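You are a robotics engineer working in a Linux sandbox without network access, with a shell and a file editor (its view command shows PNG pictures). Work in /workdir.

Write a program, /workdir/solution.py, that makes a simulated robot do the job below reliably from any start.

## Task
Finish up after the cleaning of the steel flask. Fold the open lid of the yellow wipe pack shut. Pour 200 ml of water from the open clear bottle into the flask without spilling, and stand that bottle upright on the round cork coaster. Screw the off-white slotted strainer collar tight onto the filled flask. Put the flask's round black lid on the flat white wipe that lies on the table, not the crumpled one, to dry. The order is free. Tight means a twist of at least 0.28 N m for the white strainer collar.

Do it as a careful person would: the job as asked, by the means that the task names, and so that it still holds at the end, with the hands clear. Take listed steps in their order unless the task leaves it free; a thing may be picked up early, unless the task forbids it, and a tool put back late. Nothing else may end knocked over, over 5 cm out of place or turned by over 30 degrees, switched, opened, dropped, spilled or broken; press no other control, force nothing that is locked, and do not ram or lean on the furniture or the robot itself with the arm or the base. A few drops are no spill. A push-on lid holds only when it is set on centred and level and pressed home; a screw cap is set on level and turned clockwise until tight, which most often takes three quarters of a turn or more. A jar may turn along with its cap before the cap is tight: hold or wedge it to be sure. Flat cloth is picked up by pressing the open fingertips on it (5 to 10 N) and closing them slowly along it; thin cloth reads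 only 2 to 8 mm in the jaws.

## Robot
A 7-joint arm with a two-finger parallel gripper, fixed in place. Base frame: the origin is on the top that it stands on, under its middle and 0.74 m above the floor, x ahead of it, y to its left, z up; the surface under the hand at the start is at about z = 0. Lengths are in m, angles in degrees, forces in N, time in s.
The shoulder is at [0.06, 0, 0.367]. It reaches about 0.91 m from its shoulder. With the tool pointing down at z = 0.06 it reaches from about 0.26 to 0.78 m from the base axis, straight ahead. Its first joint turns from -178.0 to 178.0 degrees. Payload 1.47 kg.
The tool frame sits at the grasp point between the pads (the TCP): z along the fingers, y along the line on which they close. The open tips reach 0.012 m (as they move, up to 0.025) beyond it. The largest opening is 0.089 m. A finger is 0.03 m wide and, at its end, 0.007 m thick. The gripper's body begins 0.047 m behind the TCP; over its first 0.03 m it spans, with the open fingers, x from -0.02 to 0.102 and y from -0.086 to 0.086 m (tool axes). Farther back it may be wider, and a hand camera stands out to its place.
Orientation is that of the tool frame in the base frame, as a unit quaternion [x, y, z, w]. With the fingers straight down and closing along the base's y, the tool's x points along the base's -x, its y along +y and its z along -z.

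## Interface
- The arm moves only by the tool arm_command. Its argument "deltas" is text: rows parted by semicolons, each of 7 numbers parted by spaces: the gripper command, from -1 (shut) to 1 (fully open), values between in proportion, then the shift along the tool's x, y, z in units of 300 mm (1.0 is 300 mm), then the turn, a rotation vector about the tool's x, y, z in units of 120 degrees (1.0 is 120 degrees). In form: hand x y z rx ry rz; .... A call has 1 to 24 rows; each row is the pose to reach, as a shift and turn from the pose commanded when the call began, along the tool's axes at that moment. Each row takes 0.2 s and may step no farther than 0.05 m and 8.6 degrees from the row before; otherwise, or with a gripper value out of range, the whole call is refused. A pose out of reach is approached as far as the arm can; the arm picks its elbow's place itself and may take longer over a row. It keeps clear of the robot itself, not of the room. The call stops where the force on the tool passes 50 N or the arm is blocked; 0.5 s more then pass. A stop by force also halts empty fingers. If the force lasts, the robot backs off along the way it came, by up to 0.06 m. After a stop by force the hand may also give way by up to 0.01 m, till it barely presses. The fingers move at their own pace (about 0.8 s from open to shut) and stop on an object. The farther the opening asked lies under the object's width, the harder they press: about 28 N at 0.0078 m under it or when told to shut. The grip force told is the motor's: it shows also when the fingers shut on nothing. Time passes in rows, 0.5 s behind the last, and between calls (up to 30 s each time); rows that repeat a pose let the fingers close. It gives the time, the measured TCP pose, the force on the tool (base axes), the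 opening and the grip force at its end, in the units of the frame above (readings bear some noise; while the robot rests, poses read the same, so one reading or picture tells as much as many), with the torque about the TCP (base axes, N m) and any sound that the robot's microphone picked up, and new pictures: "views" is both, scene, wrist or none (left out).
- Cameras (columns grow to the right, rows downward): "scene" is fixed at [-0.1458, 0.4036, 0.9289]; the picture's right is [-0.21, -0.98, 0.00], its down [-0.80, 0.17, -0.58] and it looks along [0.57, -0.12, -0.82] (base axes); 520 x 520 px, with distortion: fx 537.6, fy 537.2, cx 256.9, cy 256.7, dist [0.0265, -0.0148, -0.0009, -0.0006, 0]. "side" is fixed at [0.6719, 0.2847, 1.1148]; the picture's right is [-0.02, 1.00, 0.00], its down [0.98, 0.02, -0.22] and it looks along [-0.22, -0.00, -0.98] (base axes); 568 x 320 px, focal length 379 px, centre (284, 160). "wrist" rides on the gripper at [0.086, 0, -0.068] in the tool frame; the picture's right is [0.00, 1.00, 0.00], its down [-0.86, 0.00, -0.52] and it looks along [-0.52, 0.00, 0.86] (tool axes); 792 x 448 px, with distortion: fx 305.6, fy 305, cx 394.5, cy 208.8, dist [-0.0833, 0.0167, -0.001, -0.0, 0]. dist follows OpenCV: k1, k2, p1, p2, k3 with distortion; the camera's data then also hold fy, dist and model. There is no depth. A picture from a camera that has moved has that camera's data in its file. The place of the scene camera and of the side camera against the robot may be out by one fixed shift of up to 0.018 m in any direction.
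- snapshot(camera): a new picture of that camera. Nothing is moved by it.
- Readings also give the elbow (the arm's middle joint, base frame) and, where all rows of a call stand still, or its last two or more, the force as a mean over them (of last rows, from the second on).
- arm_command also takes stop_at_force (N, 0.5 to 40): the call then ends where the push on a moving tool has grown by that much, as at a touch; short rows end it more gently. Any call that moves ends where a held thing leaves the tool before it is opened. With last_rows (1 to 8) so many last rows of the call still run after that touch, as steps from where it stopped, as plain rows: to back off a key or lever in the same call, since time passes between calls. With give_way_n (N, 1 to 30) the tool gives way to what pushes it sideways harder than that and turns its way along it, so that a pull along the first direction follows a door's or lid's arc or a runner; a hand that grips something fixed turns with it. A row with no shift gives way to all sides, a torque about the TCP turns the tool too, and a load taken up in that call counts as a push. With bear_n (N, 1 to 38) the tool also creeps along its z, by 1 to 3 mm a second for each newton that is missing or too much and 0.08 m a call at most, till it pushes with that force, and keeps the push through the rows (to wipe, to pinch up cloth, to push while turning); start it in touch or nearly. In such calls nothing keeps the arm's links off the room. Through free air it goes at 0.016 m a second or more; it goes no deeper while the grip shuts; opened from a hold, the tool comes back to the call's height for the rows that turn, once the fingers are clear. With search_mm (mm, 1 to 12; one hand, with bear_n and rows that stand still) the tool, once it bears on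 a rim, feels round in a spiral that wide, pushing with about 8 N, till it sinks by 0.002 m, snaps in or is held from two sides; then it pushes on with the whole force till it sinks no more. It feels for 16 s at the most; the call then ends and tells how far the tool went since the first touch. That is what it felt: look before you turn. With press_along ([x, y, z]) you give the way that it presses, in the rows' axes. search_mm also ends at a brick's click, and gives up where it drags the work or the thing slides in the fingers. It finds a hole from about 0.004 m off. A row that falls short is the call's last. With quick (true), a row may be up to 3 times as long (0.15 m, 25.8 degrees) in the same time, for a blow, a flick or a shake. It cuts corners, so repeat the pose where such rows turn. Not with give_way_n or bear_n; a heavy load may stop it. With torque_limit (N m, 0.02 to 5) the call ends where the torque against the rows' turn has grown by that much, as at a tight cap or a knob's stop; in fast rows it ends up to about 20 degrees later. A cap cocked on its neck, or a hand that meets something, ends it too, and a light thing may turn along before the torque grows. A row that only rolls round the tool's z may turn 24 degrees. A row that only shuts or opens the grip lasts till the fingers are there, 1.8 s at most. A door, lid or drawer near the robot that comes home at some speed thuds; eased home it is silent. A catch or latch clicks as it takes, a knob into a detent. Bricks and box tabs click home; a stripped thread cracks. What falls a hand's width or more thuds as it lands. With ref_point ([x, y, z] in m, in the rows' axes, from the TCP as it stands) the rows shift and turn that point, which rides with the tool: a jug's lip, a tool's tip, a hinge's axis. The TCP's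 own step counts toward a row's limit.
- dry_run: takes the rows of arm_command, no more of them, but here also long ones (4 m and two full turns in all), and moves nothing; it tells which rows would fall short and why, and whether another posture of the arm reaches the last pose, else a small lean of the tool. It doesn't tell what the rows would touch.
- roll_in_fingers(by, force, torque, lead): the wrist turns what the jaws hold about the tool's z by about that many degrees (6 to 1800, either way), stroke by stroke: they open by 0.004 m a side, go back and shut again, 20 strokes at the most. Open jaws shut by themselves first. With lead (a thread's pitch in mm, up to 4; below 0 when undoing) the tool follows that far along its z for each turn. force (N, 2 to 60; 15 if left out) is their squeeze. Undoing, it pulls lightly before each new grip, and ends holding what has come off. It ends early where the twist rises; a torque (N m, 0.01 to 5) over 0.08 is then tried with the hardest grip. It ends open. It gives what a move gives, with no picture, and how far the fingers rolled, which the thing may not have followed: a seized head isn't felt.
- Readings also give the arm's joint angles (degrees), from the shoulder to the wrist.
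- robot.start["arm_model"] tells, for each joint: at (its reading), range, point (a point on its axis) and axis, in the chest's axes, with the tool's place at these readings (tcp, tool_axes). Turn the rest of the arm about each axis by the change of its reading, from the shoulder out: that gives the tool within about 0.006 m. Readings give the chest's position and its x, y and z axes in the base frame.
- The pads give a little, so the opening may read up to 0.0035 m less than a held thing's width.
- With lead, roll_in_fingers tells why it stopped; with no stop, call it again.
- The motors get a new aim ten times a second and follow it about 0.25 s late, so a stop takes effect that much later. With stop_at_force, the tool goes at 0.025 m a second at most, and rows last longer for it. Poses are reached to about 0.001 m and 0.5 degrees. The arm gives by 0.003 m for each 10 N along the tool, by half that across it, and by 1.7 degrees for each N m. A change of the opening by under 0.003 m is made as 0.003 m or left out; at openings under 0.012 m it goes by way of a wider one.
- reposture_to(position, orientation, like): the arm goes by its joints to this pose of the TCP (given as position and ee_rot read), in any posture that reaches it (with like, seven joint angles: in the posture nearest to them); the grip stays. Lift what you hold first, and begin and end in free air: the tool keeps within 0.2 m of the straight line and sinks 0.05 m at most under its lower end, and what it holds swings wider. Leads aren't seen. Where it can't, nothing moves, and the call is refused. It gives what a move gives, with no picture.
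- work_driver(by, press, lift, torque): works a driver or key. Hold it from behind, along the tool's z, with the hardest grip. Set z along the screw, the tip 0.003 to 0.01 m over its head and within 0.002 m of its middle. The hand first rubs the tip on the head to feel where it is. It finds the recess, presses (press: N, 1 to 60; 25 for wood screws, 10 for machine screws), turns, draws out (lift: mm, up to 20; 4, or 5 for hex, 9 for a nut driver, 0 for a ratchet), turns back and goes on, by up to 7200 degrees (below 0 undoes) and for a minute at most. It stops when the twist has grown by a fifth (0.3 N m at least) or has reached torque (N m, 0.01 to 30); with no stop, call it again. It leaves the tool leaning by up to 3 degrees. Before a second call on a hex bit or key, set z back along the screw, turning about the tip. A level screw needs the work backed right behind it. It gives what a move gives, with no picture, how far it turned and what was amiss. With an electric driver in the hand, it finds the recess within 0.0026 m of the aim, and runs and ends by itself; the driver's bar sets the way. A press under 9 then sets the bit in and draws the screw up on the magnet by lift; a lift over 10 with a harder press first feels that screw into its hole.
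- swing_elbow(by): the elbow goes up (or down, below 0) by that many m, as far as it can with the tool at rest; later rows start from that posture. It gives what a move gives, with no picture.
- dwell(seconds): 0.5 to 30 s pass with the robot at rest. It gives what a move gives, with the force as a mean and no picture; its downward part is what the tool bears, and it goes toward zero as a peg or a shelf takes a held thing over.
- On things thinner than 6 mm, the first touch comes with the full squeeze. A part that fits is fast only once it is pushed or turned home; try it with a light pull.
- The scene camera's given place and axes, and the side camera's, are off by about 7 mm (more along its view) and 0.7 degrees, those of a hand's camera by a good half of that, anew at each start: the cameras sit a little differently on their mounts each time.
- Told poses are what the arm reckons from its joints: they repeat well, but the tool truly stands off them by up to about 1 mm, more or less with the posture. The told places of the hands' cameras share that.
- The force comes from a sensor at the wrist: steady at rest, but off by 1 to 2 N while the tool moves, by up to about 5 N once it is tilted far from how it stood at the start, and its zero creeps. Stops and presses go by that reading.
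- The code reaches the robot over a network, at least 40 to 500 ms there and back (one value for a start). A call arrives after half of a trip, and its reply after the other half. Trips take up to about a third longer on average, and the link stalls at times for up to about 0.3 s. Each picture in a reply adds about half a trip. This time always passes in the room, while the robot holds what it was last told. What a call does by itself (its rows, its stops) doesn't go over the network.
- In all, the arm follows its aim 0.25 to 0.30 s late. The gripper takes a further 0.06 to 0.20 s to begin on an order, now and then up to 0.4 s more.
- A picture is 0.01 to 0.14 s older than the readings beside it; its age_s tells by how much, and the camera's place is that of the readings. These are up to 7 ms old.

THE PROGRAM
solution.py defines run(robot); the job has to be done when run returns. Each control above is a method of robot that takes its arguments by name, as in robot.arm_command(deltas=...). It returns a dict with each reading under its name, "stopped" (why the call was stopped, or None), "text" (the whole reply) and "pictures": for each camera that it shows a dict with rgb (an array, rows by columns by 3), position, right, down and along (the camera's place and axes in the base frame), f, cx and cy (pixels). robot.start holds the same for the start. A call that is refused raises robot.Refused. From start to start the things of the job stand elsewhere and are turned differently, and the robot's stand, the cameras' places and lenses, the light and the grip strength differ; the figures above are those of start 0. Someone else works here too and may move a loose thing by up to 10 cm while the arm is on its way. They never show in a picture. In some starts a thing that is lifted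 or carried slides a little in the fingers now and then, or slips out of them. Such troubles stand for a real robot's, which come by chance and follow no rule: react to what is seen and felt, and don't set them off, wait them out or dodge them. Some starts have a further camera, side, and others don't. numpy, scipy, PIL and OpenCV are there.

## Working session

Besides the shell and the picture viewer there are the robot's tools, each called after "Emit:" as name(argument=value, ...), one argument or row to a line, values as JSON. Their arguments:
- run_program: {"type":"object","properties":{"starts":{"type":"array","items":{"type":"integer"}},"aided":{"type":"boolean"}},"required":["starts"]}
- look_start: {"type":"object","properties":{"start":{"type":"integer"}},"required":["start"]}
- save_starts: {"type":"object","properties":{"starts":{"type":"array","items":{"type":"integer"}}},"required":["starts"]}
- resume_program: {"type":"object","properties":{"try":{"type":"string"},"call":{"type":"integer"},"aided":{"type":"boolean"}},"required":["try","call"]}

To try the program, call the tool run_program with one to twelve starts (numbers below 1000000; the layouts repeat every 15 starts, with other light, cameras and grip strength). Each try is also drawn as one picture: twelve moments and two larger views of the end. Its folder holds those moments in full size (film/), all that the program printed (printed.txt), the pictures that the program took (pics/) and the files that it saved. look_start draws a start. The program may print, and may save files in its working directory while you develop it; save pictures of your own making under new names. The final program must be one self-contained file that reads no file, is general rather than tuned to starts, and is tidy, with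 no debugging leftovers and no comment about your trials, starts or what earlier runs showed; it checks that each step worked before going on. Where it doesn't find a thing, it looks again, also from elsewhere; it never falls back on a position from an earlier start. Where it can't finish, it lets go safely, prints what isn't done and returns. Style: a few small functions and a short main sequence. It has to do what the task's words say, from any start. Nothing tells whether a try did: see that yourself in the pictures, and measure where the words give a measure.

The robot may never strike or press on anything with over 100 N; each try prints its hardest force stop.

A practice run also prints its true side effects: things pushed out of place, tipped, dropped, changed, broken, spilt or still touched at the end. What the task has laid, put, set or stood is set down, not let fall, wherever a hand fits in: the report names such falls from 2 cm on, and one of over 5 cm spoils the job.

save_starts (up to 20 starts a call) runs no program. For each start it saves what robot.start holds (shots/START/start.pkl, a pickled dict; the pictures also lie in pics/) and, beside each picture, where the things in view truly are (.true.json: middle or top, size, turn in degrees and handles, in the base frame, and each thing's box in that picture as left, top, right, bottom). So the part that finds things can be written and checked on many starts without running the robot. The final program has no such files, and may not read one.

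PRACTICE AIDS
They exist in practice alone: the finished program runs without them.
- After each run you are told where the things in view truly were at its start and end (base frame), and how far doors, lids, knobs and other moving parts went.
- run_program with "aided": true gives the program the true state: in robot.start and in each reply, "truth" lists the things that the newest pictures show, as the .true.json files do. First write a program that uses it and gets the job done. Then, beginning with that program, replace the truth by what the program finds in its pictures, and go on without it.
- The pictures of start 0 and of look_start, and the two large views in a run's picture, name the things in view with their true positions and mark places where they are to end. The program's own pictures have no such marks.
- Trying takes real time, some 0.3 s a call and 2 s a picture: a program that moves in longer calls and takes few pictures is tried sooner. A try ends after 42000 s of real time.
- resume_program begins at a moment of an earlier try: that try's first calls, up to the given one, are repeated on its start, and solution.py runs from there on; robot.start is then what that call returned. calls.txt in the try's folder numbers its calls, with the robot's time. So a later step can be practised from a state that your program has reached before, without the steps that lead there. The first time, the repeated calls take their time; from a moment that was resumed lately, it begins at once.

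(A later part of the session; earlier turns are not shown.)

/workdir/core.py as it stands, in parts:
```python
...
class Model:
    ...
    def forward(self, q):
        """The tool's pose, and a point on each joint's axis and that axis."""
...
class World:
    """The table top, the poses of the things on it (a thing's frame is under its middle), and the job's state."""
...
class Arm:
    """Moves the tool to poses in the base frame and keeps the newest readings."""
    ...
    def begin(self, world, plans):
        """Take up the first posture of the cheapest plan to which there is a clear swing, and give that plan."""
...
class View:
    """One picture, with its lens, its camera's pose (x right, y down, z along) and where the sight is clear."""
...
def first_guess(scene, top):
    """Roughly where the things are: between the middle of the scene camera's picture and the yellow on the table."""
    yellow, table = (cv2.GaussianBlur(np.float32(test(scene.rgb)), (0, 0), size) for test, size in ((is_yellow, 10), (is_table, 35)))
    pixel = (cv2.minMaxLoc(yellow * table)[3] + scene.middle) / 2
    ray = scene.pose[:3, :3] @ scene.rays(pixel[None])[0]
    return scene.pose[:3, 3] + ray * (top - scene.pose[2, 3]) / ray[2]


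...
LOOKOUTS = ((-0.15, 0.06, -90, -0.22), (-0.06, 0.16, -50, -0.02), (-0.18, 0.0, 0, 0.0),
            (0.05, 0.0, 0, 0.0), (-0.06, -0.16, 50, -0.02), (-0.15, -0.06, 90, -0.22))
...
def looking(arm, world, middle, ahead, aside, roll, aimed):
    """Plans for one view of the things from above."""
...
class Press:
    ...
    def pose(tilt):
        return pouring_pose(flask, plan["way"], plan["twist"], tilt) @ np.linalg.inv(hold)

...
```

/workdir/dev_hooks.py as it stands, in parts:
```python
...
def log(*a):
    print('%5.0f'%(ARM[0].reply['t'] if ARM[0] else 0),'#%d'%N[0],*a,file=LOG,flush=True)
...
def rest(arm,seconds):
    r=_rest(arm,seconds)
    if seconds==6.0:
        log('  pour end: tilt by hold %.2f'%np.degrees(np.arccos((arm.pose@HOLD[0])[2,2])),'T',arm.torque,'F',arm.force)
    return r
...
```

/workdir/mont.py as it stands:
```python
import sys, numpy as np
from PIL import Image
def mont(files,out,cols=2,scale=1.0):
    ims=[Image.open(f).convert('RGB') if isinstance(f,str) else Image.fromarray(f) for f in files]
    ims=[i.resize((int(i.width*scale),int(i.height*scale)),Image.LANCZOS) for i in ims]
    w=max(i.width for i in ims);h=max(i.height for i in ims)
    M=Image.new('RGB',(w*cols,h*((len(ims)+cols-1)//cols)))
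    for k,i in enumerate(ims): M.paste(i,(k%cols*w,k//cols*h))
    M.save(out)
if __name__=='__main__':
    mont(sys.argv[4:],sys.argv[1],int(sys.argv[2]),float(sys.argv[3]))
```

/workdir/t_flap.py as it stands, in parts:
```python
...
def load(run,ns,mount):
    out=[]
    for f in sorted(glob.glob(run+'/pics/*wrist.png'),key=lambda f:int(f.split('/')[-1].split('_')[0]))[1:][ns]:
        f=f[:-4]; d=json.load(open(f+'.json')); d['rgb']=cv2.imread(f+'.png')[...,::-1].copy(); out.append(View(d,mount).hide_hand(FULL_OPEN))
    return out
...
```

View /workdir/runs/027_start68/film.png

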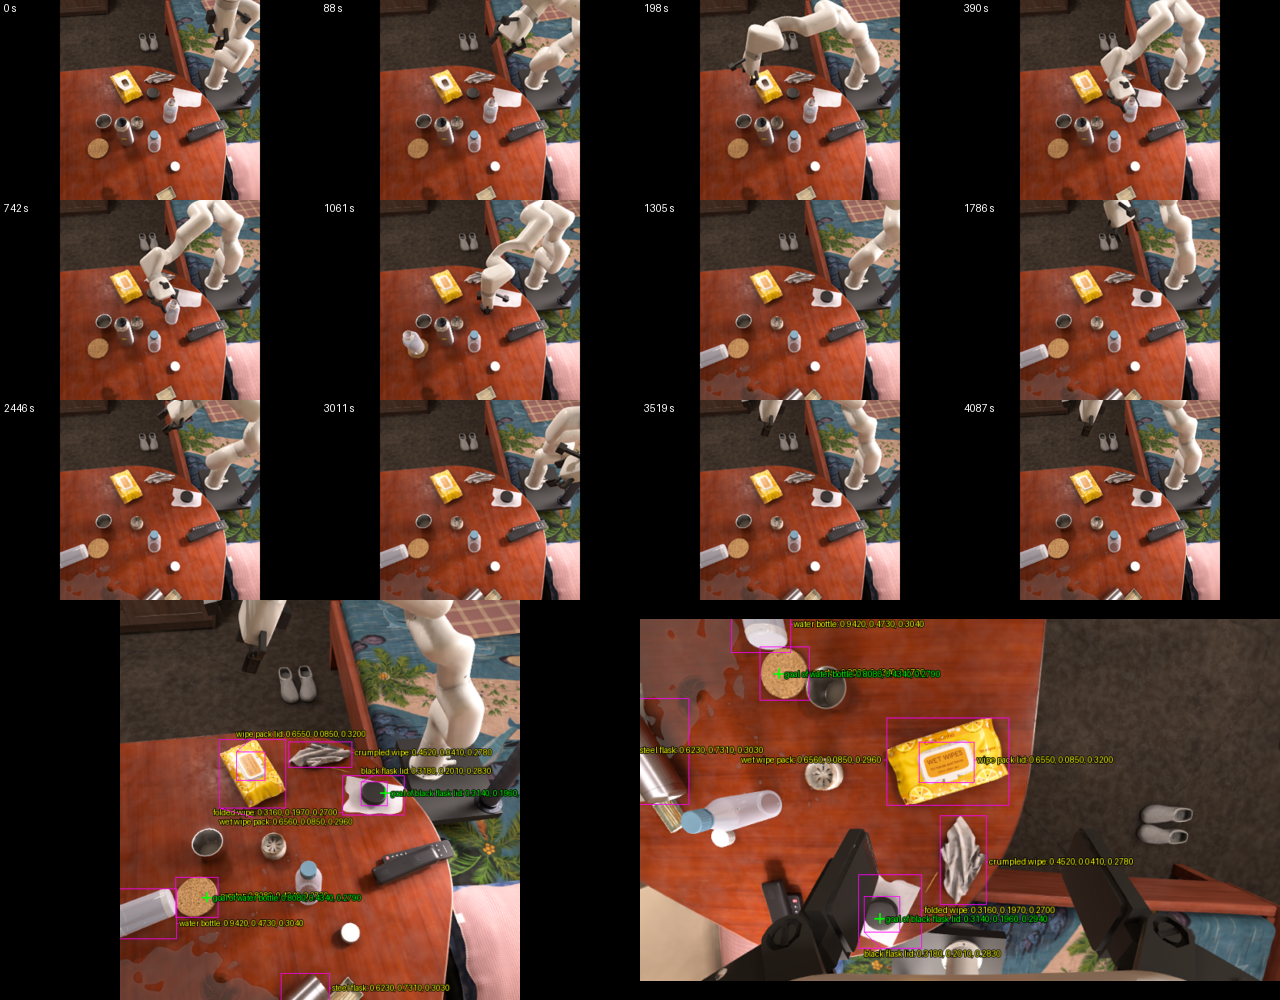

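```bash
cd /workdir && ls runs/027_start68 runs/027_start68/film; sed -n '1,6p' runs/027_start71/calls.txt | cut -c1-500; echo; grep -n "^ *\(51[6-9]\|52[0-2]\|60[7-9]\|61[0-2]\)\b" runs/027_start68/calls.txt | cut -c1-1500
```

```text
runs/027_start68:
calls.txt
close.pkl
film
film.png
log.txt
map0032.png
map0062.png
map0092.png
map0146.png
map0460.png
map0510.png
map0552.png
map0601.png
map0641.png
map0666.png
map0688.png
map0718.png
map0743.png
map0765.png
map0795.png
map0821.png
map0843.png
map0871.png
map0896.png
map0915.png
map0945.png
map0970.png
map0992.png
map1042.png
map1067.png
map1089.png
map1138.png
map1163.png
map1185.png
map1234.png
map1260.png
map1282.png
map1332.png
map1357.png
map1378.png
map1408.png
map1434.png
map1455.png
map1485.png
map1511.png
map1532.png
map1562.png
map1587.png
map1608.png
map1637.png
map1662.png
map1684.png
map1713.png
map1738.png
map1759.png
map1789.png
map1814.png
map1835.png
map1863.png
map1888.png
map1909.png
map1937.png
map1962.png
map1983.png
map2013.png
map2039.png
map2060.png
map2090.png
map2116.png
map2137.png
mount.pkl
pics
printed.txt
solution.py

runs/027_start68/film:
00_0s.png
01_88s.png
02_198s.png
03_390s.png
04_742s.png
05_1061s.png
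06_1305s.png
07_1786s.png
08_2446s.png
09_3011s.png
10_3519s.png
11_4087s.png
1 1.9 s reposture_to
2 3.4 s reposture_to
3 4.1 s reposture_to
4 6.9 s reposture_to
5 8.8 s reposture_to
6 9.9 s arm_command

516:516 968.1 s arm_command
517:517 970.0 s arm_command
518:518 972.8 s arm_command
519:519 975.4 s arm_command
520:520 978.4 s arm_command
521:521 980.5 s arm_command
522:522 983.1 s arm_command
607:607 1164.5 s arm_command
608:608 1166.2 s arm_command
609:609 1168.3 s arm_command
610:610 1170.6 s arm_command
611:611 1173.3 s reposture_to
612:612 1175.6 s reposture_to
```

View /workdir/runs/027_start71/film.png

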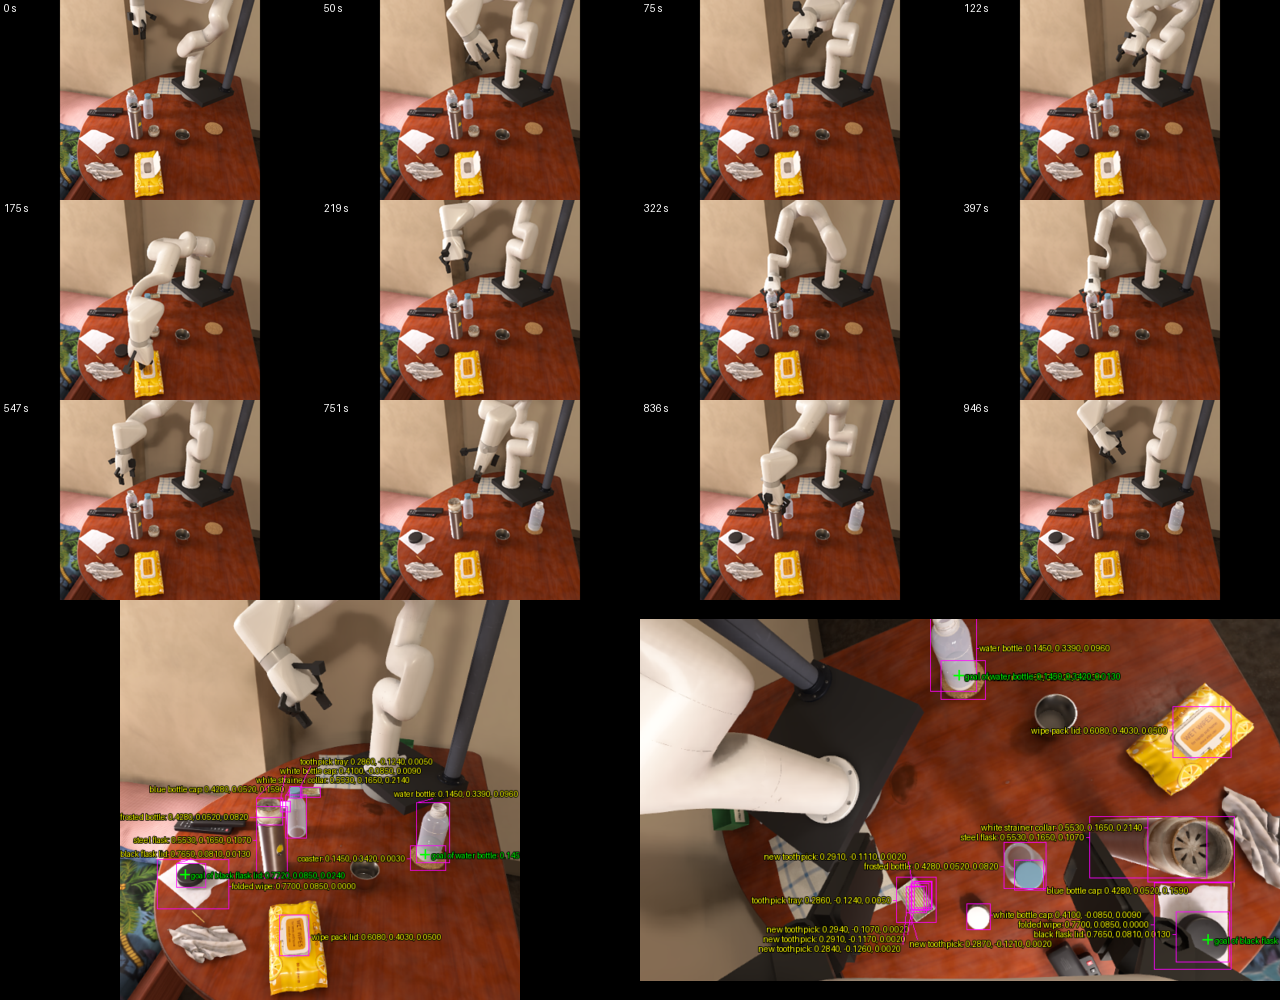

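Emit:
save_starts(
  starts=[71],
)

```text
shots/71: start.pkl, pics/000_scene.true.json, pics/000_wrist.true.json, pics/000_side.true.json
```

```bash
cd /workdir && python3 - <<'E'
import pickle,numpy as np
np.set_printoptions(suppress=True,precision=3,linewidth=200)
for s in range(15):
    S=pickle.load(open(f'shots/{s}/start.pkl','rb')); print(s,S['position'],S['joint angles'],S['elbow'], np.round(S['pictures']['scene']['position'],2))
E
```

```text
0 [0.3933, 0.244, 0.5503] [31.9, -7.9, 3.8, 88.4, 0.5, 99.5, -144.2] [0.0679, 0.009, 0.664] [-0.15  0.4   0.93]
1 [0.2444, 0.2073, 0.6936] [35.6, -13.3, 8.6, 63.9, 2.5, 129.3, -134.5] [0.042, -0.003, 0.664] [ 1.   -0.22  0.96]
2 [0.2143, -0.2379, 0.6936] [-50.7, -12.1, -4.4, 62.9, -1.2, 129.1, 124.2] [0.0511, 0.0051, 0.665] [0.8  0.42 1.27]
3 [0.3079, 0.3517, 0.4747] [48.5, -8.7, 5.7, 102.1, 0.9, 86.6, -125.9] [0.0613, 0.009, 0.6651] [ 1.08 -0.01  0.72]
4 [0.3025, 0.3518, 0.4787] [48.3, -9.2, 6.4, 101.8, 1.0, 87.3, -125.4] [0.0589, 0.008, 0.665] [0.6  0.9  0.82]
5 [0.3887, -0.0535, 0.5139] [-88.3, -47.1, 43.1, 107.8, 31.7, 107.6, 134.8] [0.0898, 0.1891, 0.595] [0.06 0.96 0.76]
6 [0.3195, 0.024, 0.694] [83.5, -27.0, -36.7, 64.7, -22.6, 135.2, -146.4] [0.0799, -0.0979, 0.6472] [1.19 0.11 1.01]
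7 [0.3187, 0.0311, 0.6939] [84.1, -26.6, -36.5, 64.7, -22.3, 135.0, -145.5] [0.082, -0.0959, 0.6479] [ 0.53 -0.63  1.21]
8 [0.3204, -0.0119, 0.6937] [88.1, -31.2, -37.6, 63.6, -28.4, 138.5, -147.2] [0.088, -0.117, 0.6389] [1.15 0.14 1.12]
9 [0.3201, -0.0059, 0.6935] [81.5, -28.5, -37.2, 64.5, -24.7, 136.3, -150.6] [0.0758, -0.1059, 0.6449] [ 0.25 -0.91  1.09]
10 [0.2969, 0.12, 0.6943] [73.3, -18.5, -27.1, 65.3, -11.1, 130.7, -140.0] [0.0692, -0.053, 0.66] [0.7  0.75 1.2 ]
11 [0.3876, 0.0843, 0.5398] [71.8, -32.2, -36.4, 103.1, -18.9, 102.9, -144.5] [0.052, -0.124, 0.6381] [1.11 0.36 0.8 ]
12 [0.3536, 0.0921, 0.4523] [69.6, -43.1, -33.5, 125.0, -22.2, 92.6, -137.4] [0.0278, -0.1678, 0.6109] [0.42 0.92 0.77]
13 [0.3664, 0.112, 0.5193] [73.7, -34.9, -33.6, 109.2, -18.8, 100.4, -138.4] [0.051, -0.1338, 0.632] [-0.22  1.16  0.9 ]
14 [0.3809, 0.0912, 0.4731] [72.6, -38.2, -37.3, 117.5, -22.1, 94.2, -140.1] [0.0461, -0.1508, 0.6231] [0.96 0.64 0.84]
```

```bash
cd /workdir && cat > t_first.py <<'E'
import sys,pickle,types
import core as C
from core import *
np.set_printoptions(suppress=True,precision=3,linewidth=200)
class R:
    class Refused(Exception): pass
for s in map(int,sys.argv[1:]):
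    C.RNG=np.random.default_rng(1)
    r=R(); r.start=pickle.load(open(f'shots/{s}/start.pkl','rb')); arm=Arm(r)
    w=World(arm.pose[2,3]-.42); w.middle=first_guess(View(r.start['pictures']['scene']),w.top)
    print(s,'top',w.top,'middle',w.middle,'q0',np.degrees(arm.q).round())
    def swing(goal):
        n=int(np.abs(goal-arm.q).max()/1.2)+2
        for q in np.linspace(arm.q,goal,n)[1:]:
            p,pts,ax=arm.model.forward(q[None]); print('   ',np.degrees(q).round(),'tcp',p[0,:3,3],'elbow',pts[0,3],'wrist',pts[0,5])
        arm.q=goal
    arm.swing=swing
    reach = np.hypot(*w.middle[:2]); middle=w.middle*np.clip(reach,.52,.62)/reach
    for lo in LOOKOUTS[:2]:
        arm.begin(w,looking(arm,w,middle,*lo)); print()
E
python3 t_first.py 71 11; python3 mont.py v/a.png 2 1 shots/71/pics/000_scene.png shots/71/pics/000_side.png runs/027_start71/film/01_50s.png runs/027_start71/film/11_946s.png
```

```text
71 top 0.0378 middle [0.495 0.312 0.038] q0 [-93. -46.  45. 118.  31.  97. 126.]
    [-95.  -7.  47.  82.  58.  83. 135.] tcp [ 0.546 -0.207  0.698] elbow [ 0.098 -0.005  0.662] wrist [ 0.316 -0.235  0.812]
    [-97.  33.  48.  46.  86.  69. 145.] tcp [ 0.41  -0.498  0.895] elbow [ 0.075 -0.191  0.595] wrist [ 0.183 -0.473  0.774]
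    [-42.  22.  32.  65.  47.  81. 136.] tcp [ 0.677 -0.007  0.629] elbow [ 0.189 -0.08   0.623] wrist [ 0.509 -0.171  0.735]
    [ 12.  11.  16.  85.   9.  93. 127.] tcp [0.478 0.267 0.445] elbow [0.158 0.037 0.646] wrist [0.465 0.2   0.694]
    [ 67.  -0.   0. 104. -29. 105. 118.] tcp [0.312 0.284 0.432] elbow [0.079 0.047 0.661] wrist [0.214 0.371 0.655]

    [ 76.   1.   0. 110. -51.  83.  99.] tcp [0.347 0.39  0.43 ] elbow [0.074 0.055 0.659] wrist [0.16  0.392 0.607]

11 top 0.11979999999999996 middle [0.556 0.343 0.12 ] q0 [  72.  -32.  -36.  103.  -19.  103. -144.]
    [ 70. -23. -27.  98. -22. 106. -81.] tcp [0.381 0.132 0.554] elbow [ 0.059 -0.074  0.656] wrist [0.304 0.133 0.801]
    [ 69. -13. -18.  93. -25. 109. -17.] tcp [0.371 0.187 0.555] elbow [ 0.069 -0.022  0.664] wrist [0.281 0.226 0.794]
    [ 67.  -3.  -9.  88. -29. 113.  46.] tcp [0.358 0.244 0.541] elbow [0.081 0.029 0.663] wrist [0.258 0.313 0.769]
    [ 66.   6.   0.  84. -32. 116. 110.] tcp [0.342 0.298 0.514] elbow [0.095 0.077 0.653] wrist [0.235 0.389 0.731]

    [ 72.   5.   2.  94. -51.  89.  89.] tcp [0.38  0.405 0.512] elbow [0.082 0.072 0.655] wrist [0.182 0.408 0.678]
```

View /workdir/v/a.png

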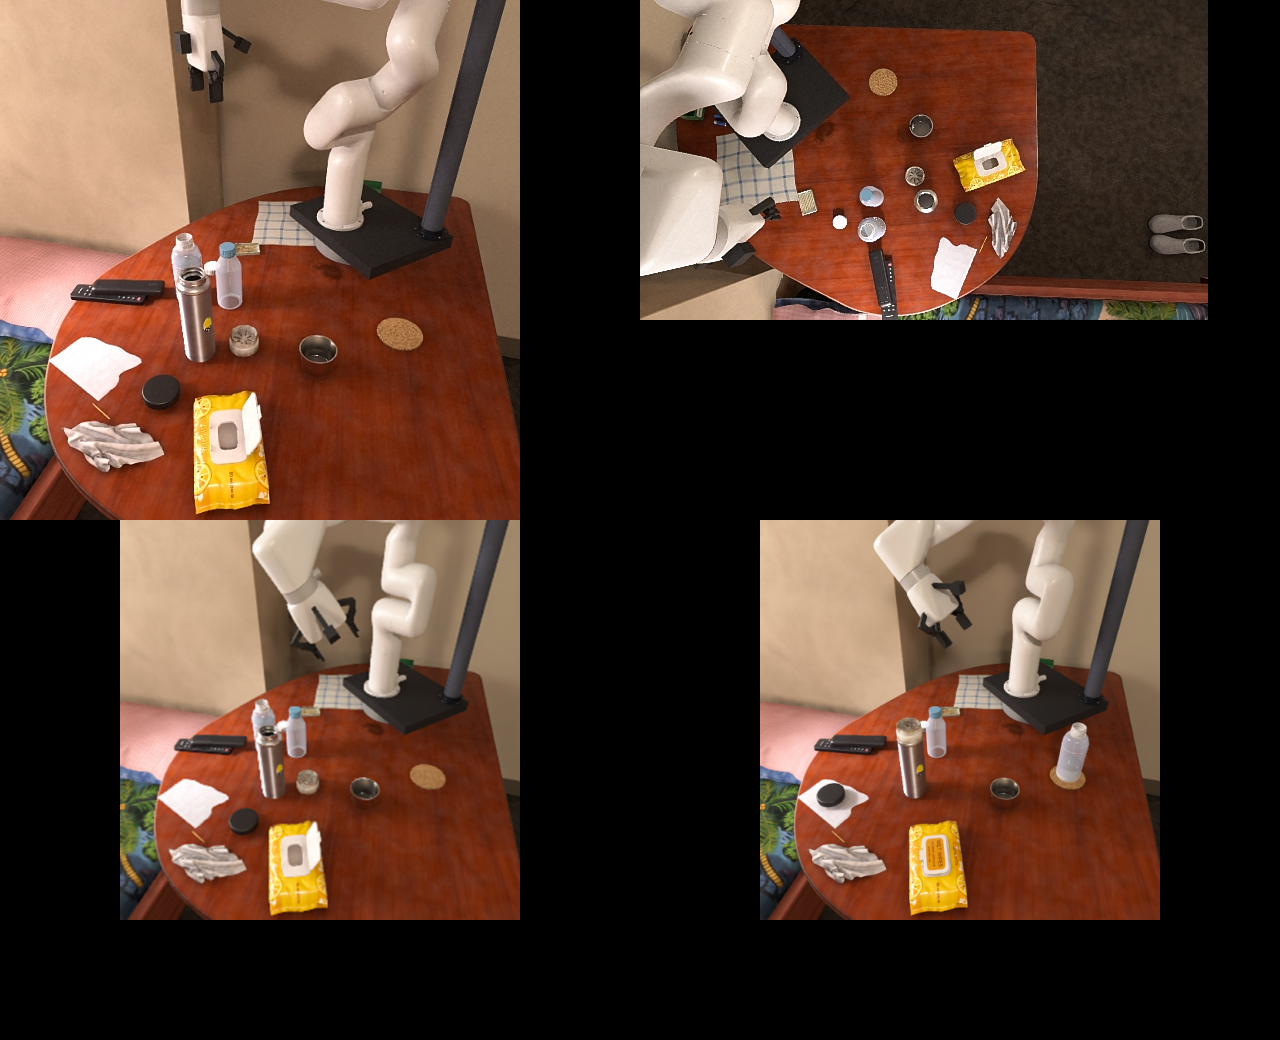

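```bash
cd /workdir
for r in runs/026_start* runs/027_start*; do echo -n "${r:5}: "; grep "WEIGHT\|TIP\|pour end\|slide bottle" $r/log.txt | awk '{ $1="";$2=""; printf "%s;", $0}' | sed 's/  */ /g; s/slide bottle//g; s/score [0-9.]*//g; s/foot \[[^]]*\]//g; s/WEIGHT/W/g; s/TIP from [0-9.]* to//g; s/pour end: tilt by hold/END/g; s/F \[[^]]*\]//g' | cut -c1-420; echo; done
```

```text
026_start46:  W 320.8;  120.8 tilt 92.60 twist 63;  [ 0.8 0.7 -11. ] ; W 136.7;  105.0 tilt 93.78 twist 63;  [ 4.1 0.9 -11. ] ; W 110.6;

026_start47:  W 386.0;  186.0 tilt 88.12 twist -62;  [ 9. 1.9 -13. ] ; W 181.5;

026_start48:  W 335.2;  135.2 tilt 91.54 twist 62;  [ 3. 0.2 -1. ] ; W 139.6;

026_start49:  W 364.0;  164.0 tilt 89.50 twist 62;  [-1.4 0.1 -0. ] ; W 158.7;

026_start50:  W 350.4;  150.4 tilt 90.41 twist 63;  [ 3. 0.1 -2. ] ; W 153.1;

026_start51:  W 382.3;  182.3 tilt 88.36 twist 62;  [ 7.5 1.1 -15. ] ; W 214.5;  150.1 tilt 90.44 twist 62;  [11.1 0.8 -6. ] ; W 135.3;

026_start52:  W 361.8;  161.8 tilt 89.64 twist -70;  [-0.6 -0.6 0. ] ; W 163.5;

026_start53:  W 293.3;  93.3 tilt 94.00 twist -64;  [ 4.1 -0. -1. ] ; W 108.1;  78.5 tilt 94.00 twist -64;  [ 5.3 -0.7 -1. ] ; W 107.1;  64.7 tilt 94.00 twist -64;  [ 7.5 -0.6 -1. ] ; W 106.9;

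026_start54:  W 339.4;  139.4 tilt 91.23 twist -64;  [ 6.8 -1.1 0. ] ; W 123.8;

026_start55:  W 326.9;  126.9 tilt 92.15 twist -64;  [ 0.7 -1.4 0. ] ; W 133.3;

026_start59:  W 360.8;  160.8 tilt 89.70 twist 66;  [ 0.8 0.8 -1. ] ; W 166.5;

026_start60:  W 345.0;  145.0 tilt 90.82 twist 65;  [-0.2 0.5 0. ] ; W 129.0;

027_start62:  W 343.7;  143.7 tilt 90.95 twist -63;   top [-1.7 0.1 0.3] swing -0.3  tilt 45.00;   top [-0.3 -0.3 -0.3] swing -0.1  tilt 76.38; END 91.00 T [ 0.08 -0.09 0.03] ; W 140.6;

027_start68:  W 363.6;  163.6 tilt 89.53 twist -63;   top [ 3. -0.7 0.6] swing 0.7  tilt 45.28;   top [-1.2 0.2 -0.5] swing -0.8  tilt 74.87; END 89.10 T [ 0.14 -0.06 0.12] ; W 178.6;  148.6 tilt 90.57 twist -63;   top [-1.8 -0.9 0.6] swing -0.3  tilt 44.83;   top [-0.2 -0.3 -0.8] swing -0.1  tilt 87.05; END 90.52 T [ 0.16 -0.1 0.15] ; W 136.7;

027_start71:  W 379.5;  179.5 tilt 88.53 twist 64;   top [ -5.9 0.1 -28.3] swing -4.6  tilt 42.63;   top [ 0.6 0.4 -0.7] swing 0.8  tilt 74.25; END 88.77 T [-0.04 -0.24 -0.01] ; W 186.8;

027_start73:  W 349.2;  149.2 tilt 90.52 twist -63;   top [ 3.6 -0.8 -0.4] swing 2.4  tilt 46.19;   top [-0.2 -0.1 -0.3] swing -0.0  tilt 76.16; END 90.77 T [ 0.05 -0.08 0.05] ; W 165.6;  132.9 tilt 91.78 twist -63;   top [ 5.8 -0.5 -0.3] swing -0.3  tilt 44.68;   top [-0.8 0.3 0.2] swing -0.4  tilt 87.85; END 91.31 T [ 0.07 -0.08 0.04] ; W 134.9;
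```

```bash
cd /workdir && python3 - <<'E'
import json,pickle,glob
for t in json.load(open('shots/71/pics/000_scene.true.json')) if isinstance(json.load(open('shots/71/pics/000_scene.true.json')),list) else json.load(open('shots/71/pics/000_scene.true.json'))['things']:
    if 'bottle' in t['name'] or 'flask' in t['name']: print(t)
E
ls runs/018* runs/019* | head -40; grep -h "water bottle" runs/019*/printed.txt | head -5 | cut -c1-500
```

```text
{'name': 'water bottle', 'centre': [0.504, -0.012, 0.09], 'size': [0.069, 0.067, 0.179], 'yaw': 137.0, 'tilt': 0, 'foot_top_z': [0.0, 0.179], 'box': [172, 233, 202, 299]}
{'name': 'steel flask', 'centre': [0.556, 0.165, 0.107], 'size': [0.064, 0.064, 0.213], 'yaw': -161.0, 'tilt': 0, 'foot_top_z': [0.0, 0.213], 'box': [176, 266, 215, 362]}
{'name': 'black flask lid', 'centre': [0.67, 0.235, 0.013], 'size': [0.073, 0.073, 0.025], 'yaw': -75.0, 'tilt': 0, 'foot_top_z': [0.0, 0.025], 'box': [142, 375, 180, 410]}
{'name': 'blue bottle cap', 'centre': [0.428, 0.052, 0.159], 'size': [0.036, 0.036, 0.016], 'yaw': 135.0, 'tilt': 0, 'foot_top_z': [0.151, 0.167], 'box': [220, 242, 236, 257]}
{'name': 'frosted bottle', 'centre': [0.428, 0.052, 0.082], 'size': [0.06, 0.06, 0.163], 'yaw': 135.0, 'tilt': 0, 'foot_top_z': [0.0, 0.163], 'box': [215, 253, 242, 309]}
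{'name': 'white bottle cap', 'centre': [0.41, -0.085, 0.009], 'size': [0.043, 0.043, 0.017], 'yaw': 135.0, 'tilt': 0, 'foot_top_z': [0.0, 0.017], 'box': [204, 261, 221, 275]}
runs/018_start1:
calls.txt
film
film.png
log.pkl
pics
printed.txt
solution.py

runs/018_start3:
calls.txt
film
film.png
log.pkl
pics
printed.txt
solution.py

runs/019_start1:
calls.txt
film
film.png
log.pkl
pics
printed.txt
solution.py

runs/019_start4:
calls.txt
film
film.png
log.pkl
pics
printed.txt
solution.py

runs/019_start6:
calls.txt
film
film.png
```

```bash
cd /workdir && python3 - <<'E'
import pickle
L=pickle.load(open('runs/019_start1/log.pkl','rb'))
print(type(L),len(L))
for e in L:
    d=e if isinstance(e,dict) else [x for x in e if isinstance(x,dict)][0]
    tr=d.get('truth') or []
    for t in tr:
        if t['name']=='water bottle' and t['tilt']>60: print({k:v for k,v in t.items() if k!='box'})
E
```

```text
<class 'list'> 9
{'name': 'water bottle', 'centre': [0.457, 0.205, 0.483], 'size': [0.069, 0.067, 0.179], 'yaw': 16.0, 'tilt': 70, 'foot_top_z': [0.412, 0.554]}
{'name': 'water bottle', 'centre': [0.457, 0.203, 0.502], 'size': [0.069, 0.067, 0.179], 'yaw': -18.0, 'tilt': 86, 'foot_top_z': [0.453, 0.551]}
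{'name': 'water bottle', 'centre': [0.457, 0.202, 0.502], 'size': [0.069, 0.067, 0.179], 'yaw': -18.0, 'tilt': 86, 'foot_top_z': [0.453, 0.551]}
{'name': 'water bottle', 'centre': [0.457, 0.205, 0.484], 'size': [0.069, 0.067, 0.179], 'yaw': 17.0, 'tilt': 70, 'foot_top_z': [0.412, 0.555]}
```

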